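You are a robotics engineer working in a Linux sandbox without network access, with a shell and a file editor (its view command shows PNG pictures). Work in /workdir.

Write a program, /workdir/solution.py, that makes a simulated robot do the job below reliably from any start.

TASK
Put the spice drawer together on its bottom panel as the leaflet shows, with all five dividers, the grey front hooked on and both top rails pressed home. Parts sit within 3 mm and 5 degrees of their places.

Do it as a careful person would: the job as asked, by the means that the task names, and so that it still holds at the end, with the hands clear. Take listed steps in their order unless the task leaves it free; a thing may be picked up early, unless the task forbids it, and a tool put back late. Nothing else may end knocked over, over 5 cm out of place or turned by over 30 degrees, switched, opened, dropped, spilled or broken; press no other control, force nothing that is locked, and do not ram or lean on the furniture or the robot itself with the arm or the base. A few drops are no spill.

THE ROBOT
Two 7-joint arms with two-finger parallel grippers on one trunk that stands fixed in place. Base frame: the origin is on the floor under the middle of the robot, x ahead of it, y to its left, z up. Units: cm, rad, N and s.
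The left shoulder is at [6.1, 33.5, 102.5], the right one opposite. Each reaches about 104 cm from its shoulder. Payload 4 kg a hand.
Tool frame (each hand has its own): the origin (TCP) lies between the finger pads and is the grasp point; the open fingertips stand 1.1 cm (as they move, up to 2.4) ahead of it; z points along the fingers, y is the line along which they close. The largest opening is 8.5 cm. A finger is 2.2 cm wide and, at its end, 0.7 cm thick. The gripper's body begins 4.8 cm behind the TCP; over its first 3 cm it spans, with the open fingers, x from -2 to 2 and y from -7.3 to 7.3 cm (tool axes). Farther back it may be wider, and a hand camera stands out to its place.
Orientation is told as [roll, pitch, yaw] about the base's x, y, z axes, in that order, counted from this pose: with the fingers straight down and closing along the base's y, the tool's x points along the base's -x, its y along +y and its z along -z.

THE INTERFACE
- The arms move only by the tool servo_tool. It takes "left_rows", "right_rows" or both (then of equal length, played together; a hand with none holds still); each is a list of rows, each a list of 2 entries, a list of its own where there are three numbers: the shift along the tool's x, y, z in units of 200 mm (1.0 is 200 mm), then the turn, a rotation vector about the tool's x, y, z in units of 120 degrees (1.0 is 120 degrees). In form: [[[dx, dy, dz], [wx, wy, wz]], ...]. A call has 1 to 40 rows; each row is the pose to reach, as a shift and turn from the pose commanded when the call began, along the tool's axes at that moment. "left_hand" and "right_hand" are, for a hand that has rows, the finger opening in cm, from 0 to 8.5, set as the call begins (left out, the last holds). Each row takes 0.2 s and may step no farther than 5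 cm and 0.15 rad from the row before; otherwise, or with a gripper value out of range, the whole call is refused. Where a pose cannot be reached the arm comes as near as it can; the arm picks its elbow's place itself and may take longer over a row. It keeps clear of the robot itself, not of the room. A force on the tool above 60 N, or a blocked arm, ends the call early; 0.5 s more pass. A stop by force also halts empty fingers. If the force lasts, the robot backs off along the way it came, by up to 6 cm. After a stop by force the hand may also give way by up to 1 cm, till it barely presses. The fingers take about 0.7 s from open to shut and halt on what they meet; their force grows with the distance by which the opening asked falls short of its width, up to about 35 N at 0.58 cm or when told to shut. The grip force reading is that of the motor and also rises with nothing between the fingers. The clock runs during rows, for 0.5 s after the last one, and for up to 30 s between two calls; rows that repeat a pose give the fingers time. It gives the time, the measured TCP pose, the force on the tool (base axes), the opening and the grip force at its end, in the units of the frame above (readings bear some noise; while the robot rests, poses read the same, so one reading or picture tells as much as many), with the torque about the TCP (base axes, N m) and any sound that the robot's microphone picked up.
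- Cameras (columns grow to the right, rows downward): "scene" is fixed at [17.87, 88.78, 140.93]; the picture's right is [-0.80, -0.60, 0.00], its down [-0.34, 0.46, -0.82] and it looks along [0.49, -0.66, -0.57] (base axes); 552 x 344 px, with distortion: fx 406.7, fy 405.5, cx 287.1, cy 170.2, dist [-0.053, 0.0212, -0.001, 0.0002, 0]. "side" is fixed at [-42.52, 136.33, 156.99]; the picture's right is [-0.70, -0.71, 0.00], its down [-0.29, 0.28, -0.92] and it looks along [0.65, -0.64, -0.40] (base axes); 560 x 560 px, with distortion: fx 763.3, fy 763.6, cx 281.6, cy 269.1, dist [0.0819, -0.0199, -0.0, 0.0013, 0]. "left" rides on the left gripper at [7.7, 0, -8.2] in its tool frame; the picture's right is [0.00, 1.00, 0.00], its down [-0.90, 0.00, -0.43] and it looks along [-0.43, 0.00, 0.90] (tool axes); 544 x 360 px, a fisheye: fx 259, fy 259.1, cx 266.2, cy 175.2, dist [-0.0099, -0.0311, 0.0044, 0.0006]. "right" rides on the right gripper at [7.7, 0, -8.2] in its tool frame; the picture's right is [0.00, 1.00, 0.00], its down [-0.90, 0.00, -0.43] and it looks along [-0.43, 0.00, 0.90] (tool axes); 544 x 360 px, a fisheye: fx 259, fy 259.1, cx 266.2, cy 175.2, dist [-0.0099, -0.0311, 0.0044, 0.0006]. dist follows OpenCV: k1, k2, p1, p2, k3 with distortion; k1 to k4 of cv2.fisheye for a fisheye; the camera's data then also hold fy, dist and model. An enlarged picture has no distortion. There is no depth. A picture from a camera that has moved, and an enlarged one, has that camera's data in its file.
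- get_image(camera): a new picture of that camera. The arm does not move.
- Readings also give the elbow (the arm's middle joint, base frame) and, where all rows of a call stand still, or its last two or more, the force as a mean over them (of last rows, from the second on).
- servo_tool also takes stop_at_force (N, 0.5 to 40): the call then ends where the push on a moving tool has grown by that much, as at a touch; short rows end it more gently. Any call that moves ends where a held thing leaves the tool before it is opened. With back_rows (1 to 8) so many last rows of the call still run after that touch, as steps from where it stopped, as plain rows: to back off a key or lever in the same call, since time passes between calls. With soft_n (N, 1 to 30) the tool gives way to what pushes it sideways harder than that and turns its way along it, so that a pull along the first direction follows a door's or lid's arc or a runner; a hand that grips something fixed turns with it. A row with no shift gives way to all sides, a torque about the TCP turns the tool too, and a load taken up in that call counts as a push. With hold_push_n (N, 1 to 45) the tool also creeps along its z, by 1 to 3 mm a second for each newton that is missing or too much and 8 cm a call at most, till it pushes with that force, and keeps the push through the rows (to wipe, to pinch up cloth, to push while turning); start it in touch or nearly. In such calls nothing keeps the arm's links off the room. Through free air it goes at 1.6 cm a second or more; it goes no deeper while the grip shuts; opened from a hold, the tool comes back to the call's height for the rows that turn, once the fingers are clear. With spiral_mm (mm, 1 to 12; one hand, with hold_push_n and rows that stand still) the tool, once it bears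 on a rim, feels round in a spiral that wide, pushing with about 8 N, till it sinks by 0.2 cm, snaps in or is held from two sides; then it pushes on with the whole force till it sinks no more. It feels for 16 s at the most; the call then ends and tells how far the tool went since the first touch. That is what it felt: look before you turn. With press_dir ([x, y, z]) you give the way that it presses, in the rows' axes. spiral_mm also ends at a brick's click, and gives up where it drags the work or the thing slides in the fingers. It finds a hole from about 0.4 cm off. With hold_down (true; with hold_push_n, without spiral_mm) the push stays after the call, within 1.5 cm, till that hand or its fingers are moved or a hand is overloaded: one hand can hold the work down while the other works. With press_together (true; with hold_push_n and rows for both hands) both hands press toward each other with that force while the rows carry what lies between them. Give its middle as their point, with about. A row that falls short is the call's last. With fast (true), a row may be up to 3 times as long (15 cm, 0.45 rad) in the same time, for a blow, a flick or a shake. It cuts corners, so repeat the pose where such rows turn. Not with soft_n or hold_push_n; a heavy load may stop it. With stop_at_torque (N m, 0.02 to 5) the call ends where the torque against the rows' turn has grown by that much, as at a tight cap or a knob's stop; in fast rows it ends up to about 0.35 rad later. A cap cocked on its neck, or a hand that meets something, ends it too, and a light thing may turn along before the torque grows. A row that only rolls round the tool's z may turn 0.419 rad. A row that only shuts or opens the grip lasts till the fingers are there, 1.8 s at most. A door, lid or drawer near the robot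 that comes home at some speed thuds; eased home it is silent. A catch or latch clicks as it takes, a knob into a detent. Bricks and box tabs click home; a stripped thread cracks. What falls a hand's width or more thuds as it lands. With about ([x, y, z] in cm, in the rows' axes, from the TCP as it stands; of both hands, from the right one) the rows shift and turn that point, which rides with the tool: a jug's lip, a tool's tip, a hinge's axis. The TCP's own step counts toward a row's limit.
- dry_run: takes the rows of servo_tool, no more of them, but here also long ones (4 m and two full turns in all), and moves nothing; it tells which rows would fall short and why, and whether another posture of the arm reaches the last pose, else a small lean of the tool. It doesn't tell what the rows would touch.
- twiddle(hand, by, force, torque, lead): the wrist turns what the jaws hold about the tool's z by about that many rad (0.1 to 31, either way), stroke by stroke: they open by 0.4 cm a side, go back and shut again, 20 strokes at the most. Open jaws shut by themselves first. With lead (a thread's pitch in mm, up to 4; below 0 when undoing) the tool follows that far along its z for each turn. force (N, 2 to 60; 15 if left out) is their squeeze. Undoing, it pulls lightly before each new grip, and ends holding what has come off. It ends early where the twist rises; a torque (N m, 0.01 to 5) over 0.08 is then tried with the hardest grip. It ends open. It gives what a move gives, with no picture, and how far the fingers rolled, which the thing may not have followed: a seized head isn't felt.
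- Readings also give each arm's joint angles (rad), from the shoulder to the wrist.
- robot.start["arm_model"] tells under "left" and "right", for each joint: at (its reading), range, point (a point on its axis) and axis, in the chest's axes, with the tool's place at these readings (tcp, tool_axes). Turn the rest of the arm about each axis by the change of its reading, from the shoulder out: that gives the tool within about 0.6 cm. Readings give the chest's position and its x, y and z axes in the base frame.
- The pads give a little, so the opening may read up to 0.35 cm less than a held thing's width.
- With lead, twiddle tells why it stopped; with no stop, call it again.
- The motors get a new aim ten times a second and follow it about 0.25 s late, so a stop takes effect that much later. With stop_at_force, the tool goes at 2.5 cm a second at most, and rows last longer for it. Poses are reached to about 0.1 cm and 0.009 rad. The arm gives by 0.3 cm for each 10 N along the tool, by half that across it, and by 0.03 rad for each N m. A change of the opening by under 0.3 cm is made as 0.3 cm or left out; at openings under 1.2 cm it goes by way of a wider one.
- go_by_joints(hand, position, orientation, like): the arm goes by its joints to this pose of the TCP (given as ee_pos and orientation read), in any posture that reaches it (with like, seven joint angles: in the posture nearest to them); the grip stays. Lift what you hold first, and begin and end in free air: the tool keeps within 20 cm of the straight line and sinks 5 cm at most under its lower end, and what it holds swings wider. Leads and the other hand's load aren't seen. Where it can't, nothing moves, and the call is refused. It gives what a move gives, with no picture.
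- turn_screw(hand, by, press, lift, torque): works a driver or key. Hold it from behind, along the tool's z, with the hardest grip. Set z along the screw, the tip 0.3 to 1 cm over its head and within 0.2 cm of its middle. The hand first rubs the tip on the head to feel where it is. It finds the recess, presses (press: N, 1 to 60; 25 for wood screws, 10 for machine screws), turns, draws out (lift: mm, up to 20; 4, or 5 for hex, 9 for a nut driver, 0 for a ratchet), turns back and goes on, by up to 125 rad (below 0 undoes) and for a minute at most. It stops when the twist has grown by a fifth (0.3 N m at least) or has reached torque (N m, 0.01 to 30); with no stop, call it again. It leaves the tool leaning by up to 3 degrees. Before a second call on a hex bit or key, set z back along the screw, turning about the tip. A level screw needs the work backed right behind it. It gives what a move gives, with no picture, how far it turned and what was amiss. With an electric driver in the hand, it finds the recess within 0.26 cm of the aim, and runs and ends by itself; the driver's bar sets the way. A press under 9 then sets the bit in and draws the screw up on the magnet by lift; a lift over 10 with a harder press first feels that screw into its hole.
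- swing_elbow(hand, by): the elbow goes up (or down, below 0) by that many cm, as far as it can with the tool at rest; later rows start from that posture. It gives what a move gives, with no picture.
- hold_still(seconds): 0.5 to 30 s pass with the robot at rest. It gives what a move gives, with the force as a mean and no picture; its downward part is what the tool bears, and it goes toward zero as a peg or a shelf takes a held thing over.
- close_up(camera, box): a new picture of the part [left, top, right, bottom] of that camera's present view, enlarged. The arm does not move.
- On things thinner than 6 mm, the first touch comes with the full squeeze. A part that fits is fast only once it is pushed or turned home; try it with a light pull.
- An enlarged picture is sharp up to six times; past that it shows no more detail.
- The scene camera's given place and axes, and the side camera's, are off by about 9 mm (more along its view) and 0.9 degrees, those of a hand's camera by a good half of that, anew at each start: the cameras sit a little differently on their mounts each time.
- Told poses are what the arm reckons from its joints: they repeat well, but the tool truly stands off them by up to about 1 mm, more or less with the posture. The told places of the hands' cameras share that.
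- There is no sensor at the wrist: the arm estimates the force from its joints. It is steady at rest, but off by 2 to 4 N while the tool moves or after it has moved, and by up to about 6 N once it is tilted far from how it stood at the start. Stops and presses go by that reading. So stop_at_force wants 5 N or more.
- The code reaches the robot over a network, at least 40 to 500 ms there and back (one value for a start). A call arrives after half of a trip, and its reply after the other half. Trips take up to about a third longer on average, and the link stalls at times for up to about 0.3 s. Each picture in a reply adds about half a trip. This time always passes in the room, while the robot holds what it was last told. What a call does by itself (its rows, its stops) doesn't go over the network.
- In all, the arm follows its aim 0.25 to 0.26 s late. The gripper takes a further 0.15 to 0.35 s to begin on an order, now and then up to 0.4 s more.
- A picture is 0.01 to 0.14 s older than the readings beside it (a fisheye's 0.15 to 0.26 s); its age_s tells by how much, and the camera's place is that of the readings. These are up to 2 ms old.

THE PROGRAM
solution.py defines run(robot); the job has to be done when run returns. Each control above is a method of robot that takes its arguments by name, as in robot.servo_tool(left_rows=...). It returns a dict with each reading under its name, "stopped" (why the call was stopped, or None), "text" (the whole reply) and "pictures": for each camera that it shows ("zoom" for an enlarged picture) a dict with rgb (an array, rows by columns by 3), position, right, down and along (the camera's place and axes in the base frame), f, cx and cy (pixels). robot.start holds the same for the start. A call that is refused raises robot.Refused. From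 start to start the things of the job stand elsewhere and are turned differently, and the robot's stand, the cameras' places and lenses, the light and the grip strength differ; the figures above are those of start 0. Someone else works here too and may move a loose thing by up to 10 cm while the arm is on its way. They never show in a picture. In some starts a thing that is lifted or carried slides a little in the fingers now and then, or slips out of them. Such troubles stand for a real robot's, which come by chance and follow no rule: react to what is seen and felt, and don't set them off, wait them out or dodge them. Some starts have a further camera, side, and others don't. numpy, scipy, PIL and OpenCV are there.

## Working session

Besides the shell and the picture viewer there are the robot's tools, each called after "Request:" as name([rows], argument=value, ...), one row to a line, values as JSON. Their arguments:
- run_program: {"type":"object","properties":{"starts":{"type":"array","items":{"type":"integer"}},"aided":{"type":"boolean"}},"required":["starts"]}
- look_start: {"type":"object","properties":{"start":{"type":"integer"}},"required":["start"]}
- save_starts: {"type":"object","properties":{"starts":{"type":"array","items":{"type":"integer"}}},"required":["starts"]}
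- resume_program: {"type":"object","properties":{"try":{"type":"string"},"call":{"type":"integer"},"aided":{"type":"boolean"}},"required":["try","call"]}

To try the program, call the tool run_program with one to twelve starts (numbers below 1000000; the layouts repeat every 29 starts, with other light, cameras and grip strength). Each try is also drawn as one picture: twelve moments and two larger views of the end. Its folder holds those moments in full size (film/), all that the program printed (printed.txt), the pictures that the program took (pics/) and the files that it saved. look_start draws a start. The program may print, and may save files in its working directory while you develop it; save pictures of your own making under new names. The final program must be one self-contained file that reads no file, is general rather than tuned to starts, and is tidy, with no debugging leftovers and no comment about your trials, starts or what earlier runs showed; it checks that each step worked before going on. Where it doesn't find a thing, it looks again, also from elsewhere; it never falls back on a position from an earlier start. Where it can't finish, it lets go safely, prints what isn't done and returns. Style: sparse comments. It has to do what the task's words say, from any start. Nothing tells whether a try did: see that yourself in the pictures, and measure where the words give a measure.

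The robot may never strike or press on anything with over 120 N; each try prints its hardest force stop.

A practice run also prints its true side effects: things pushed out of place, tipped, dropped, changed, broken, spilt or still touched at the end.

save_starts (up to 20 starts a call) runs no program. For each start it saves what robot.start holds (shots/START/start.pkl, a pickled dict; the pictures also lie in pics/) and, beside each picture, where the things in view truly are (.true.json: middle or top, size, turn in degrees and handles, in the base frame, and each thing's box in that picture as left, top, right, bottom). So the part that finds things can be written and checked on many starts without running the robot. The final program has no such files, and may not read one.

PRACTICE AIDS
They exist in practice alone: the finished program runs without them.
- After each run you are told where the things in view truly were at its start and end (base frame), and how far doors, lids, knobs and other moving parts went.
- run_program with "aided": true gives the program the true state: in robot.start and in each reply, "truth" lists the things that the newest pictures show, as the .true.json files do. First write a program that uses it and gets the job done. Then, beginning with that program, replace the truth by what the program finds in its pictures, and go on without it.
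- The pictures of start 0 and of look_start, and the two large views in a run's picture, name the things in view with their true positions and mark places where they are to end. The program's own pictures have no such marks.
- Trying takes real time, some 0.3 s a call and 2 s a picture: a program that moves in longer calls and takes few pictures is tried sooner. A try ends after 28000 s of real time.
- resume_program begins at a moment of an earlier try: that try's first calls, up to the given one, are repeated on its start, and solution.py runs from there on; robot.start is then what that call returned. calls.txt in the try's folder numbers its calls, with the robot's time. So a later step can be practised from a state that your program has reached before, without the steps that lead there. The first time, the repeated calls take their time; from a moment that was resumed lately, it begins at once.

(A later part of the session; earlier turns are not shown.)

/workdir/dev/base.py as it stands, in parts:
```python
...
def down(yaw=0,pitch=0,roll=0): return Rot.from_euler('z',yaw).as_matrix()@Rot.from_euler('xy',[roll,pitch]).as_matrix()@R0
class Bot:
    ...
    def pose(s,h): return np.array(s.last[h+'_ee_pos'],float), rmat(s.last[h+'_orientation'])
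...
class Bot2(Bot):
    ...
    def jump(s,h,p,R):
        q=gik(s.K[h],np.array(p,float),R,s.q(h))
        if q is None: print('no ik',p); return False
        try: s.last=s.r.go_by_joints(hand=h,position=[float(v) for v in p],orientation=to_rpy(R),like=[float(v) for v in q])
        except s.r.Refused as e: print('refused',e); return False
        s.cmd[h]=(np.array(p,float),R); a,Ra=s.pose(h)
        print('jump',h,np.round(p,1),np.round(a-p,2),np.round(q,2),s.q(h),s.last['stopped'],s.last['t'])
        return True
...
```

```bash
cd /workdir; cat > dev/ex1.py <<'E'
def run(robot):
    np.set_printoptions(precision=3,suppress=True,linewidth=190)
    b=Bot2(robot)
    h='left'
    def step(p,R,tag,rep=0,via=None,**kw):
        rows=b.rows(h,p,R); rows+=[rows[-1]]*rep
        if via is not None: rows=b.rows(h,*via)*2+rows
        b.last=robot.servo_tool(left_rows=rows,**kw); b.cmd[h]=(np.array(p,float),R)
        q,Rq=b.pose(h)
        print(tag,'err mm',np.round((q-p)*10,1),'mrad',np.round(Rot.from_matrix(Rq@R.T).as_rotvec()*1000,1),np.round((b.q(h)-q0)*1000).astype(int),b.last['left_ft_force'])
    R=down(np.pi)
    b.jump(h,[64,12,95],R); q0=b.q(h)
    p=np.array([64,12,90.])
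    step(p,R,'down');q0=b.q(h)
    for i in range(16): R=Rot.from_euler('z',0.0015).as_matrix()@R; step(p,R,'yaw+1.5')
    for i in range(12): R=Rot.from_euler('z',-0.0015).as_matrix()@R; step(p,R,'yaw-1.5')
    for i in range(10): R=Rot.from_euler('y',0.0015).as_matrix()@R; step(p,R,'pit+1.5')
    for i in range(8): R=Rot.from_euler('x',0.0015).as_matrix()@R; step(p,R,'rol+1.5')
    for i in range(14): p=p+[0,0.02,0]; step(p,R,'y+.2')
    for i in range(10): p=p+[0,-0.02,0]; step(p,R,'y-.2')
    for i in range(10): p=p+[0.02,0,0]; step(p,R,'x+.2')
    for i in range(6): step(p,R,'via same',via=(p+[0,0,0.5],R))
    for i in range(8): p=p+[0,0.02,0]; step(p,R,'via y+.2',via=(p+[0.3,-0.3,0.5],Rot.from_euler('z',0.02).as_matrix()@R))
E
cat dev/base.py dev/ex1.py > solution.py
```

```text
(no output)
```

Request:
run_program(starts=[0], aided=true)

```text
start 0: the program ran to its end; ended at 93 s after 96 calls; force stops 0; side effects: none; picture: runs/007_start0/film.png
truly, at the start (base frame, cm): drawer bottom middle [71.1, 12.6, 75.2], turned -91.0 degrees; drawer side middle [74.6, 47.0, 78.0], turned -93.0 degrees; drawer end middle [74.4, 42.7, 77.6], turned 87.0 degrees; dark divider middle [73.5, -8.3, 77.3], turned -89.0 degrees; drawer side middle [74.3, 38.3, 78.0], turned 87.0 degrees; drawer end middle [74.1, 34.0, 77.6], turned -93.0 degrees; dark divider middle [73.6, -15.7, 77.3], turned -89.0 degrees; light divider middle [73.5, -4.6, 77.3], turned -89.0 degrees; light divider middle [73.5, -12.0, 77.3], turned -89.0 degrees; light divider middle [73.6, -19.4, 77.3], turned -89.0 degrees; grey shaker front middle [74.2, 61.1, 78.4], turned -100.0 degrees; walnut top rail middle [77.9, -24.5, 74.6], turned -92.0 degrees; walnut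 top rail middle [78.9, -29.7, 74.6], turned -92.0 degrees; divider rack middle [73.5, -12.0, 75.1], turned -89.0 degrees; board rack middle [74.3, 40.5, 75.1], turned -93.0 degrees
truly, at the end (base frame, cm): drawer bottom middle [71.1, 12.6, 75.2], turned -91.0 degrees; drawer side middle [74.6, 47.0, 78.0], turned -93.0 degrees; drawer end middle [74.4, 42.7, 77.6], turned 87.0 degrees; dark divider middle [73.5, -8.3, 77.3], turned -89.0 degrees; drawer side middle [74.3, 38.3, 78.0], turned 87.0 degrees; drawer end middle [74.1, 34.0, 77.6], turned -93.0 degrees; dark divider middle [73.6, -15.7, 77.3], turned -89.0 degrees; light divider middle [73.5, -4.6, 77.3], turned -89.0 degrees; light divider middle [73.5, -12.0, 77.3], turned -89.0 degrees; light divider middle [73.6, -19.4, 77.3], turned -89.0 degrees; grey shaker front middle [74.2, 61.1, 78.4], turned -100.0 degrees; walnut top rail middle [77.9, -24.5, 74.6], turned -92.0 degrees; walnut top rail middle [78.9, -29.7, 74.6], turned -92.0 degrees; divider rack middle [73.5, -12.0, 75.1], turned -89.0 degrees; board rack middle [74.3, 40.5, 75.1], turned -93.0 degrees; drawer leaflet middle [99.7, 14.9, 87.3], turned -88.0 degrees
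.4 0.2 0.3] mrad [1.9 2.1 2.4] [  6  18   7 -35   2  40  -9] [-0.1, 1.0, 0.5]
y-.2 err mm [0.4 0.4 0.4] mrad [1.9 2.1 2.4] [  6  18   7 -35   2  40  -9] [-0.1, 0.9, 0.4]
x+.2 err mm [0.2 0.4 0.4] mrad [1.9 2.1 2.4] [  6  18   7 -35   2  40  -9] [-0.1, 1.0, 0.5]
x+.2 err mm [0.  0.4 0.4] mrad [1.9 2.1 2.4] [  6  18   7 -35   2  40  -9] [0.0, 1.0, 0.5]
x+.2 err mm [-0.2  0.4  0.3] mrad [1.9 2.1 2.4] [  6  18   7 -35   2  40  -9] [0.0, 1.0, 0.4]
x+.2 err mm [-0.4  0.3  0.4] mrad [1.9 2.1 2.4] [  6  18   7 -35   2  40  -9] [0.0, 1.0, 0.5]
x+.2 err mm [ 0.1 -0.4  0.2] mrad [1.9 2.1 2.4] [  7  19   7 -40   2  42  -9] [-0.2, 0.2, -0.2]
x+.2 err mm [-0.1 -0.2  0.3] mrad [1.9 2.1 2.4] [  7  19   7 -38   2  42  -9] [-0.2, 0.1, -0.1]
x+.2 err mm [-0.3 -0.2  0.4] mrad [1.9 2.1 2.4] [  7  19   7 -38   2  42  -9] [-0.2, 0.2, 0.0]
x+.2 err mm [0.2 0.1 0.1] mrad [1.9 2.1 2.4] [  6  21   7 -42   2  44  -7] [0.6, -0.7, 0.8]
x+.2 err mm [-0.1  0.   0.1] mrad [1.9 2.1 2.4] [  6  21   7 -42   2  44  -7] [0.6, -0.6, 0.8]
x+.2 err mm [-0.3 -0.1  0.2] mrad [1.9 2.1 2.4] [  6  21   7 -42   2  44  -7] [0.5, -0.6, 0.8]
via same err mm [-0.2  0.1 -0.4] mrad [1.9 2.1 2.4] [  7  23   9 -44   2  44  -7] [0.7, 0.7, 1.0]
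via same err mm [-0.2  0.  -0.4] mrad [1.9 2.1 2.4] [  7  21   9 -42   2  42  -7] [1.1, 0.8, 0.7]
via same err mm [-0.2 -0.1 -0.3] mrad [1.9 2.1 2.4] [  7  23   9 -44   0  44  -7] [1.4, -0.3, 1.6]
via same err mm [-0.4 -0.1 -0.3] mrad [1.9 2.1 2.4] [  7  21   9 -42   0  42  -7] [0.1, -0.3, 0.4]
via same err mm [-0.2  0.  -0.1] mrad [1.9 2.1 2.4] [  7  21   9 -42   0  44  -7] [-0.5, -0.3, 1.0]
via same err mm [-0.3  0.  -0.3] mrad [1.9 2.1 2.4] [  7  21  11 -42   0  42  -7] [0.3, 0.5, 0.5]
via y+.2 err mm [-0.1 -0.1  0.6] mrad [1.9 2.1 4.4] [  7  21  11 -44   0  45  -7] [1.1, -0.8, 0.0]
via y+.2 err mm [0.1 0.  0.1] mrad [1.9 4.1 4.4] [  7  23  11 -44  -1  45  -7] [-0.8, 0.8, 0.5]
via y+.2 err mm [ 0.2 -0.2  0.1] mrad [ 1.9  3.1 -0.6] [  7  21  11 -44   0  44  -2] [2.2, -0.4, 0.0]
via y+.2 err mm [ 0.5 -0.1  0.2] mrad [1.9 1.1 4.4] [  6  21  11 -40  -1  40  -6] [0.5, -0.6, 1.5]
via y+.2 err mm [0.1 0.3 0.2] mrad [-0.1  1.1  4.4] [  6  19  11 -38  -1  38  -6] [-0.2, -0.7, 0.0]
via y+.2 err mm [0.5 0.1 0.6] mrad [-0.1  1.1  2.4] [  6  19  11 -40  -3  40  -4] [-0.3, -0.6, 0.9]
via y+.2 err mm [-0.2 -0.1 -0.2] mrad [-0.1  1.1  0.4] [  6  19  11 -37  -3  38  -2] [1.1, 0.1, 0.2]
via y+.2 err mm [ 0.5 -0.3 -0.2] mrad [-0.1  1.1  0.4] [  6  19  13 -38  -3  38  -2] [1.3, 0.6, 1.4]
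```

```bash
cd /workdir; head -70 $(ls -d runs/* | tail -1)/printed.txt
```

```text
jump left [64 12 95] [-0.02  0.03  0.01] [ 0.3   0.82 -0.1   0.92  0.08  1.4  -0.39] [ 0.318  0.82  -0.065  0.922  0.049  1.401 -0.372] None 9.1
down err mm [ 0.1 -0.1  0.2] mrad [ 0.   0.  -0.4] [ -13   35  -28   92   24 -127  -15] [0.1, -0.2, 0.7]
yaw+1.5 err mm [-0.1 -0.1  0.1] mrad [ 0.   0.  -1.9] [0 0 0 2 0 0 0] [0.9, -0.6, 0.8]
yaw+1.5 err mm [-0.1 -0.1  0.1] mrad [ 0.   0.  -3.4] [0 0 0 2 0 0 0] [1.0, -0.5, 0.8]
yaw+1.5 err mm [-0.1 -0.1  0.1] mrad [ 0.   0.  -4.9] [0 0 0 2 0 0 0] [1.0, -0.5, 0.8]
yaw+1.5 err mm [-0.1 -0.2  0.1] mrad [0.  0.  2.6] [ 2  0  2  2 -1  0 -9] [0.2, -0.4, 0.2]
yaw+1.5 err mm [-0.1 -0.1  0.1] mrad [0.  0.  1.1] [ 0  0  2  2 -1  0 -9] [0.3, -0.4, 0.2]
yaw+1.5 err mm [-0.1 -0.1  0.1] mrad [ 0.   0.  -0.4] [ 0  0  2  2 -1  0 -9] [0.1, -0.5, 0.1]
yaw+1.5 err mm [-0.1 -0.2  0.1] mrad [ 0.   0.  -1.9] [ 0  0  2  2 -1  0 -9] [0.2, -0.4, 0.0]
yaw+1.5 err mm [-0.1 -0.2  0.1] mrad [ 0.   0.  -3.4] [ 0  0  2  2 -1  0 -9] [0.2, -0.3, 0.1]
yaw+1.5 err mm [-0.1 -0.2  0.1] mrad [ 0.   0.  -4.9] [ 0  0  2  2 -1  0 -9] [0.2, -0.4, 0.1]
yaw+1.5 err mm [-0.1 -0.2  0.1] mrad [0.  0.  2.6] [  2   0   4   2  -3   0 -16] [0.9, 1.0, 0.0]
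yaw+1.5 err mm [-0.1 -0.1  0.1] mrad [0.  0.  1.1] [  2   0   4   2  -3   0 -16] [1.0, 1.0, 0.1]
yaw+1.5 err mm [-0.1 -0.1  0.1] mrad [ 0.   0.  -0.4] [  2   0   4   2  -3   0 -16] [0.9, 1.1, 0.1]
yaw+1.5 err mm [-0.1 -0.1  0.1] mrad [ 0.   0.  -1.9] [  2   0   4   2  -3   0 -16] [0.8, 1.0, 0.1]
yaw+1.5 err mm [-0.1 -0.1  0.1] mrad [ 0.   0.  -3.4] [  2   0   4   2  -3   0 -16] [0.9, 1.0, 0.0]
yaw+1.5 err mm [-0.1 -0.2  0.1] mrad [0.  0.  4.1] [  4   0   6   2  -5   0 -25] [1.7, 1.2, 0.7]
yaw+1.5 err mm [-0.1 -0.1  0.1] mrad [0.  0.  2.6] [  2   0   6   2  -5   0 -25] [1.7, 1.1, 0.8]
yaw-1.5 err mm [-0.1 -0.1  0.1] mrad [0.  0.  4.1] [  2   0   6   2  -5   0 -25] [1.6, 1.1, 0.8]
yaw-1.5 err mm [-0.1 -0.1  0.1] mrad [0.  0.  5.6] [  2   0   6   2  -5   0 -25] [1.7, 1.1, 0.6]
yaw-1.5 err mm [-0.1  0.   0.2] mrad [ 0.   0.  -1.9] [  2   0   4   2  -3   0 -16] [1.2, 1.1, 0.0]
yaw-1.5 err mm [-0.1 -0.1  0.1] mrad [ 0.   0.  -0.4] [  2   0   4   2  -3   0 -16] [1.3, 1.1, -0.1]
yaw-1.5 err mm [-0.1 -0.1  0.1] mrad [0.  0.  1.1] [  2   0   4   2  -3   0 -16] [1.2, 1.1, -0.1]
yaw-1.5 err mm [-0.1 -0.1  0.1] mrad [0.  0.  2.6] [  2   0   4   2  -3   0 -16] [1.2, 1.0, -0.1]
yaw-1.5 err mm [-0.1 -0.1  0.1] mrad [0.  0.  4.1] [  2   0   4   2  -3   0 -16] [1.2, 1.1, -0.1]
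yaw-1.5 err mm [-0.1 -0.1  0.1] mrad [0.  0.  5.6] [  2   0   4   2  -3   0 -16] [1.2, 1.1, -0.2]
yaw-1.5 err mm [-0.1  0.   0.1] mrad [ 0.   0.  -1.9] [ 0  0  2  2 -1  0 -9] [0.3, 0.7, -0.2]
yaw-1.5 err mm [-0.1 -0.1  0.1] mrad [ 0.   0.  -0.4] [ 0  0  2  2 -1  0 -9] [0.2, 0.7, -0.2]
yaw-1.5 err mm [-0.1 -0.1  0.1] mrad [0.  0.  1.1] [ 0  0  2  2 -1  0 -9] [0.2, 0.7, -0.2]
yaw-1.5 err mm [-0.1 -0.1  0.1] mrad [0.  0.  2.6] [ 0  0  2  2 -1  0 -9] [0.3, 0.8, -0.1]
pit+1.5 err mm [-0.1 -0.1  0.1] mrad [ 0.  -1.5  2.6] [ 0  0  2  2 -1  0 -9] [0.3, 0.6, -0.3]
pit+1.5 err mm [-0.1 -0.1  0.1] mrad [ 0.  -3.   2.6] [ 0  0  2  2 -1  0 -9] [0.2, 0.7, -0.1]
pit+1.5 err mm [-0.1 -0.1  0.1] mrad [ 0.  -4.5  2.6] [ 0  0  2  2 -1  0 -9] [0.3, 0.7, -0.2]
pit+1.5 err mm [-0.1 -0.1  0.1] mrad [ 0.  -6.   2.6] [ 0  0  2  2 -1  0 -9] [0.3, 0.6, -0.2]
pit+1.5 err mm [ 0.2 -0.6 -0.6] mrad [-0.  -1.5  2.6] [  0   7   2 -10  -3  11  -7] [0.9, 0.7, -0.1]
pit+1.5 err mm [-0.1 -0.4  0.1] mrad [-0.  -3.   2.6] [  0   5   2 -10  -3  11  -7] [0.5, 0.4, 0.3]
pit+1.5 err mm [-0.1 -0.4  0. ] mrad [-0.  -4.5  2.6] [  0   5   2 -10  -3  11  -7] [0.5, 0.4, 0.3]
pit+1.5 err mm [-0.1 -0.4  0. ] mrad [-0.  -6.   2.6] [  0   7   2 -10  -3  11  -7] [0.4, 0.4, 0.3]
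pit+1.5 err mm [-0.1 -0.2  0.1] mrad [-5.1  0.5  2.7] [ -5  11  -1 -19  -8  21  -2] [-0.4, 0.2, 1.1]
pit+1.5 err mm [0.  0.  0.3] mrad [-5.1 -1.   2.7] [ -5  11  -1 -17  -8  21  -2] [-0.4, 0.4, 1.1]
rol+1.5 err mm [ 0.2 -0.2  0.5] mrad [0.4 4.  2.6] [  0  16   2 -31  -5  35  -4] [0.4, -0.8, -0.4]
rol+1.5 err mm [ 0.  -0.1  0.3] mrad [-1.1  4.   2.6] [  0  16   2 -31  -5  35  -4] [0.5, -0.8, -0.4]
rol+1.5 err mm [ 0.  -0.1  0.4] mrad [-2.6  4.   2.6] [  0  16   2 -31  -5  35  -4] [0.5, -0.7, -0.4]
rol+1.5 err mm [ 0.  -0.1  0.4] mrad [-4.1  4.   2.6] [  0  16   2 -31  -5  35  -4] [0.5, -0.7, -0.5]
rol+1.5 err mm [ 0.  -0.1  0.4] mrad [-5.6  4.   2.6] [  0  16   2 -31  -5  35  -4] [0.4, -0.7, -0.3]
rol+1.5 err mm [-0.2 -0.1  0.4] mrad [-2.1 -2.   2.5] [  4  11   6 -23  -1  26  -9] [-1.5, 0.1, -0.6]
rol+1.5 err mm [-0.1 -0.1  0.4] mrad [-3.6 -2.   2.5] [  4  12   6 -23  -1  26  -9] [-1.5, 0.3, -0.6]
rol+1.5 err mm [ 0.1 -0.4  0.3] mrad [1.9 2.1 2.4] [  9  18   7 -35   2  38 -11] [1.1, 0.4, -0.4]
y+.2 err mm [ 0.  -0.4  0.4] mrad [1.9 2.1 2.4] [  9  18   7 -35   2  40 -11] [1.0, 0.4, -0.4]
y+.2 err mm [ 0.  -0.6  0.4] mrad [1.9 2.1 2.4] [  9  18   7 -35   2  40 -11] [1.1, 0.5, -0.4]
y+.2 err mm [-0.3  0.2  0.1] mrad [1.9 2.1 2.4] [  7  16   7 -30   2  37 -11] [0.7, -0.2, 0.3]
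y+.2 err mm [-0.3 -0.1  0. ] mrad [1.9 2.1 2.4] [  7  16   7 -31   2  37 -11] [0.7, -0.3, 0.4]
y+.2 err mm [-0.3 -0.3  0. ] mrad [1.9 2.1 2.4] [  7  16   7 -31   2  37 -11] [0.7, -0.2, 0.3]
y+.2 err mm [0.5 0.1 0.2] mrad [1.9 2.1 2.4] [  6  18   7 -33   2  38  -9] [-0.2, -0.2, 0.6]
y+.2 err mm [ 0.5 -0.2  0.3] mrad [1.9 2.1 2.4] [  6  18   7 -33   2  38  -9] [-0.1, -0.3, 0.7]
y+.2 err mm [ 0.5 -0.4  0.3] mrad [1.9 2.1 2.4] [  6  18   7 -33   2  38  -9] [-0.2, -0.1, 0.7]
y+.2 err mm [-0.2  0.3  0.2] mrad [1.9 2.1 2.4] [  6  14   7 -30   2  37  -9] [1.1, -0.3, 1.4]
y+.2 err mm [-0.2  0.   0.2] mrad [1.9 2.1 2.4] [  6  14   7 -30   2  37  -9] [1.1, -0.4, 1.3]
y+.2 err mm [-0.2 -0.2  0.1] mrad [1.9 2.1 2.4] [  6  14   7 -30   2  37  -9] [1.2, -0.4, 1.4]
y+.2 err mm [-0.2 -0.4  0.1] mrad [1.9 2.1 2.4] [  6  14   7 -30   2  37  -9] [1.1, -0.4, 1.4]
y+.2 err mm [-0.2 -0.6  0.1] mrad [1.9 2.1 2.4] [  6  14   7 -30   2  37  -9] [1.1, -0.4, 1.3]
y+.2 err mm [ 0.   0.6 -0.1] mrad [1.9 2.1 2.4] [  2  14   7 -28   2  35  -6] [0.3, -0.3, 0.6]
y-.2 err mm [0.  0.6 0.2] mrad [1.9 2.1 2.4] [  2  14   7 -28   2  35  -6] [0.2, -0.3, 0.5]
y-.2 err mm [ 0.  -0.6  0.2] mrad [1.9 2.1 2.4] [  6  14   7 -30   2  37  -9] [0.1, -0.1, 0.9]
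y-.2 err mm [ 0.  -0.2  0.1] mrad [1.9 2.1 2.4] [  6  14   7 -30   2  37  -9] [0.0, -0.1, 0.8]
y-.2 err mm [0.  0.  0.2] mrad [1.9 2.1 2.4] [  6  14   7 -30   2  37  -9] [0.0, -0.1, 1.0]
y-.2 err mm [0.  0.2 0.1] mrad [1.9 2.1 2.4] [  6  14   7 -30   2  37  -9] [-0.1, -0.1, 0.9]
y-.2 err mm [0.  0.4 0.1] mrad [1.9 2.1 2.4] [  6  14   7 -30   2  37  -9] [-0.1, -0.1, 0.8]
y-.2 err mm [0.  0.6 0.1] mrad [1.9 2.1 2.4] [  6  14   7 -30   2  37  -9] [-0.1, 0.0, 0.9]
y-.2 err mm [ 0.4 -0.2  0.3] mrad [1.9 2.1 2.4] [  7  18   7 -35   2  40  -9] [0.0, 1.0, 0.5]
```

```bash
cd /workdir; cat > dev/ex1.py <<'E'
def run(robot):
    b=Bot2(robot); rng=np.random.default_rng(0); D=[]
    h='left'
    def step(p,R,tag,pic=False):
        rows=b.rows(h,p,R)
        b.last=robot.servo_tool(left_rows=rows); b.cmd[h]=(np.array(p,float),R)
        q,Rq=b.pose(h); c=None
        if pic:
            c=robot.get_image(camera=h)['pictures'][h]; c={k:v for k,v in c.items() if k!='rgb'}
        D.append((tag,p,R,q,Rq,b.q(h),c))
    R=down(np.pi)
    b.jump(h,[64,12,95],R)
    p=np.array([64,12,90.])
    step(p,R,'down',True)
    for i in range(40): step(p,Rot.from_euler('z',rng.uniform(-.03,.03)).as_matrix()@R,'yaw',True)
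    for i in range(30): step(p,Rot.from_rotvec([*rng.uniform(-.02,.02,2),0]).as_matrix()@R,'rp',True)
    for i in range(150): step(p+[*rng.uniform(-.25,.25,2),0],R,'xy')
    for i in range(50): step(p+[0,0,rng.uniform(-.25,.25)],R,'z')
    pickle.dump(D,open('q.pkl','wb'))
E
cat dev/base.py dev/ex1.py > solution.py
```

```text
(no output)
```

Request:
run_program(starts=[1], aided=true)

```text
start 1: the program ran to its end; ended at 349 s after 343 calls; force stops 0; side effects: none; picture: runs/008_start1/film.png
truly, at the start (base frame, cm): drawer bottom middle [64.2, 19.6, 75.2], turned -100.0 degrees; drawer side middle [61.6, 53.1, 78.0], turned -87.0 degrees; drawer end middle [61.8, 48.8, 77.6], turned 93.0 degrees; dark divider middle [64.3, -2.6, 77.3], turned -89.0 degrees; drawer side middle [62.0, 44.4, 78.0], turned 93.0 degrees; drawer end middle [62.2, 40.1, 77.6], turned -87.0 degrees; dark divider middle [64.5, -10.0, 77.3], turned -89.0 degrees; light divider middle [64.2, 1.1, 77.3], turned -89.0 degrees; light divider middle [64.4, -6.3, 77.3], turned -89.0 degrees; light divider middle [64.6, -13.7, 77.3], turned -89.0 degrees; grey shaker front middle [63.3, 63.8, 78.4], turned 93.0 degrees; walnut top rail middle [60.5, -18.9, 74.6], turned -88.0 degrees; walnut top rail middle [62.4, -28.2, 74.6], turned -116.0 degrees; divider rack middle [64.4, -6.3, 75.1], turned -89.0 degrees; maple clamping caul middle [65.2, -63.3, 90.4], turned 89.0 degrees; board rack middle [61.9, 46.6, 75.1], turned -87.0 degrees
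truly, at the end (base frame, cm): drawer bottom middle [64.2, 19.6, 75.2], turned -100.0 degrees; drawer side middle [61.6, 53.1, 78.0], turned -87.0 degrees; drawer end middle [61.8, 48.8, 77.6], turned 93.0 degrees; dark divider middle [64.3, -2.6, 77.3], turned -89.0 degrees; drawer side middle [62.0, 44.4, 78.0], turned 93.0 degrees; drawer end middle [62.2, 40.1, 77.6], turned -87.0 degrees; dark divider middle [64.5, -10.0, 77.3], turned -89.0 degrees; light divider middle [64.2, 1.1, 77.3], turned -89.0 degrees; light divider middle [64.4, -6.3, 77.3], turned -89.0 degrees; light divider middle [64.6, -13.7, 77.3], turned -89.0 degrees; grey shaker front middle [63.3, 63.8, 78.4], turned 93.0 degrees; walnut top rail middle [60.5, -18.9, 74.6], turned -88.0 degrees; walnut top rail middle [62.4, -28.2, 74.6], turned -116.0 degrees; divider rack middle [64.4, -6.3, 75.1], turned -89.0 degrees; drawer leaflet middle [90.0, 29.3, 87.3], turned -89.0 degrees; board rack middle [61.9, 46.6, 75.1], turned -87.0 degrees
jump left [64 12 95] [-0.01 -0.02  0.  ] [ 0.3   0.82 -0.1   0.92  0.08  1.4  -0.39] [ 0.316  0.82  -0.072  0.92   0.051  1.403 -0.368] None 9.1
```

```bash
cd /workdir; python3 -c "import matplotlib; print(matplotlib.__version__)"; cat > dev/t2.py <<'E'
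exec(open('dev/base.py').read())
import glob
D=pickle.load(open(sorted(glob.glob('runs/*/q.pkl'))[-1],'rb'))
C=lambda c: Rot.from_matrix(np.array([c['right'],c['down'],c['along']]).T)
c0=C(D[0][6]); R=D[0][2]; p=D[0][1]
im=np.full((500,1500,3),255,np.uint8)
print('yaw target, reached'); out=[]
for t,pp,RR,q,Rq,j,c in D:
    if t in('yaw','rp'):
        a=Rot.from_matrix(RR@R.T).as_rotvec()*1e3; r=(C(c)*c0.inv()).as_rotvec()*1e3; r2=Rot.from_matrix(Rq@R.T).as_rotvec()*1e3
        if t=='yaw': out.append(f'{a[2]:.1f}>{r[2]:.1f}({r2[2]:.0f})')
        else:
            cv2.line(im,(int(250+a[0]*10),int(250+a[1]*10)),(int(250+r[0]*10),int(250+r[1]*10)),(200,200,200)); cv2.circle(im,(int(250+r[0]*10),int(250+r[1]*10)),3,(0,0,255),-1)
    if t=='xy':
        a=(pp-p)*800; r=(q-p)*800
        cv2.line(im,(int(750+a[0]),int(250+a[1])),(int(750+r[0]),int(250+r[1])),(200,200,200)); cv2.circle(im,(int(750+r[0]),int(250+r[1])),3,(0,0,255),-1)
    if t=='z':
        a=(pp-p)*800; r=(q-p)*800; cv2.circle(im,(int(1250+a[2]),int(250+r[2])),3,(0,0,255),-1)
print(' '.join(out))
for tag in('xy','z'): print(tag,np.std([(q-pp)*10 for t,pp,RR,q,Rq,j,c in D if t==tag],axis=0))
cv2.imwrite('view/m.png',im)
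E
python3 dev/t2.py
```

```text
yaw target, reached
8.2>9.1(4) -13.8>-8.3(-14) -27.5>-23.1(-28) -29.0>-23.1(-28) 18.8>24.4(20) 24.8>24.4(20) 6.4>15.4(11) 13.8>15.5(11) 2.6>6.7(2) 26.1>30.7(26) 19.0>22.0(18) -29.8>-23.6(-30) 21.4>26.4(21) -28.0>-20.6(-27) 13.8>14.3(11) -19.5>-11.8(-18) 21.8>29.2(25) 2.5>5.6(-0) -12.0>-3.1(-9) -4.6>-3.0(-9) -28.3>-20.4(-25) -22.5>-20.4(-27) 10.2>12.1(7) 8.8>12.1(7) 6.9>12.0(7) -7.0>-3.1(-9) 29.8>36.3(32) 28.9>36.3(32) 11.1>19.0(15) 9.0>18.9(15) 11.3>18.9(15) -6.7>0.9(-4) -21.9>-16.0(-21) 13.3>19.0(14) 1.5>10.2(5) -11.4>-7.3(-13) -0.8>1.6(-4) 23.4>25.3(21) 26.0>34.2(30) -8.5>-5.6(-11)
xy [0.34314007 0.3966221  0.28371817]
z [0.19407215 0.21034258 0.27791464]Traceback (most recent call last):
  File "<string>", line 1, in <module>
    import matplotlib; print(matplotlib.__version__)
    ^^^^^^^^^^^^^^^^^
ModuleNotFoundError: No module named 'matplotlib'
```

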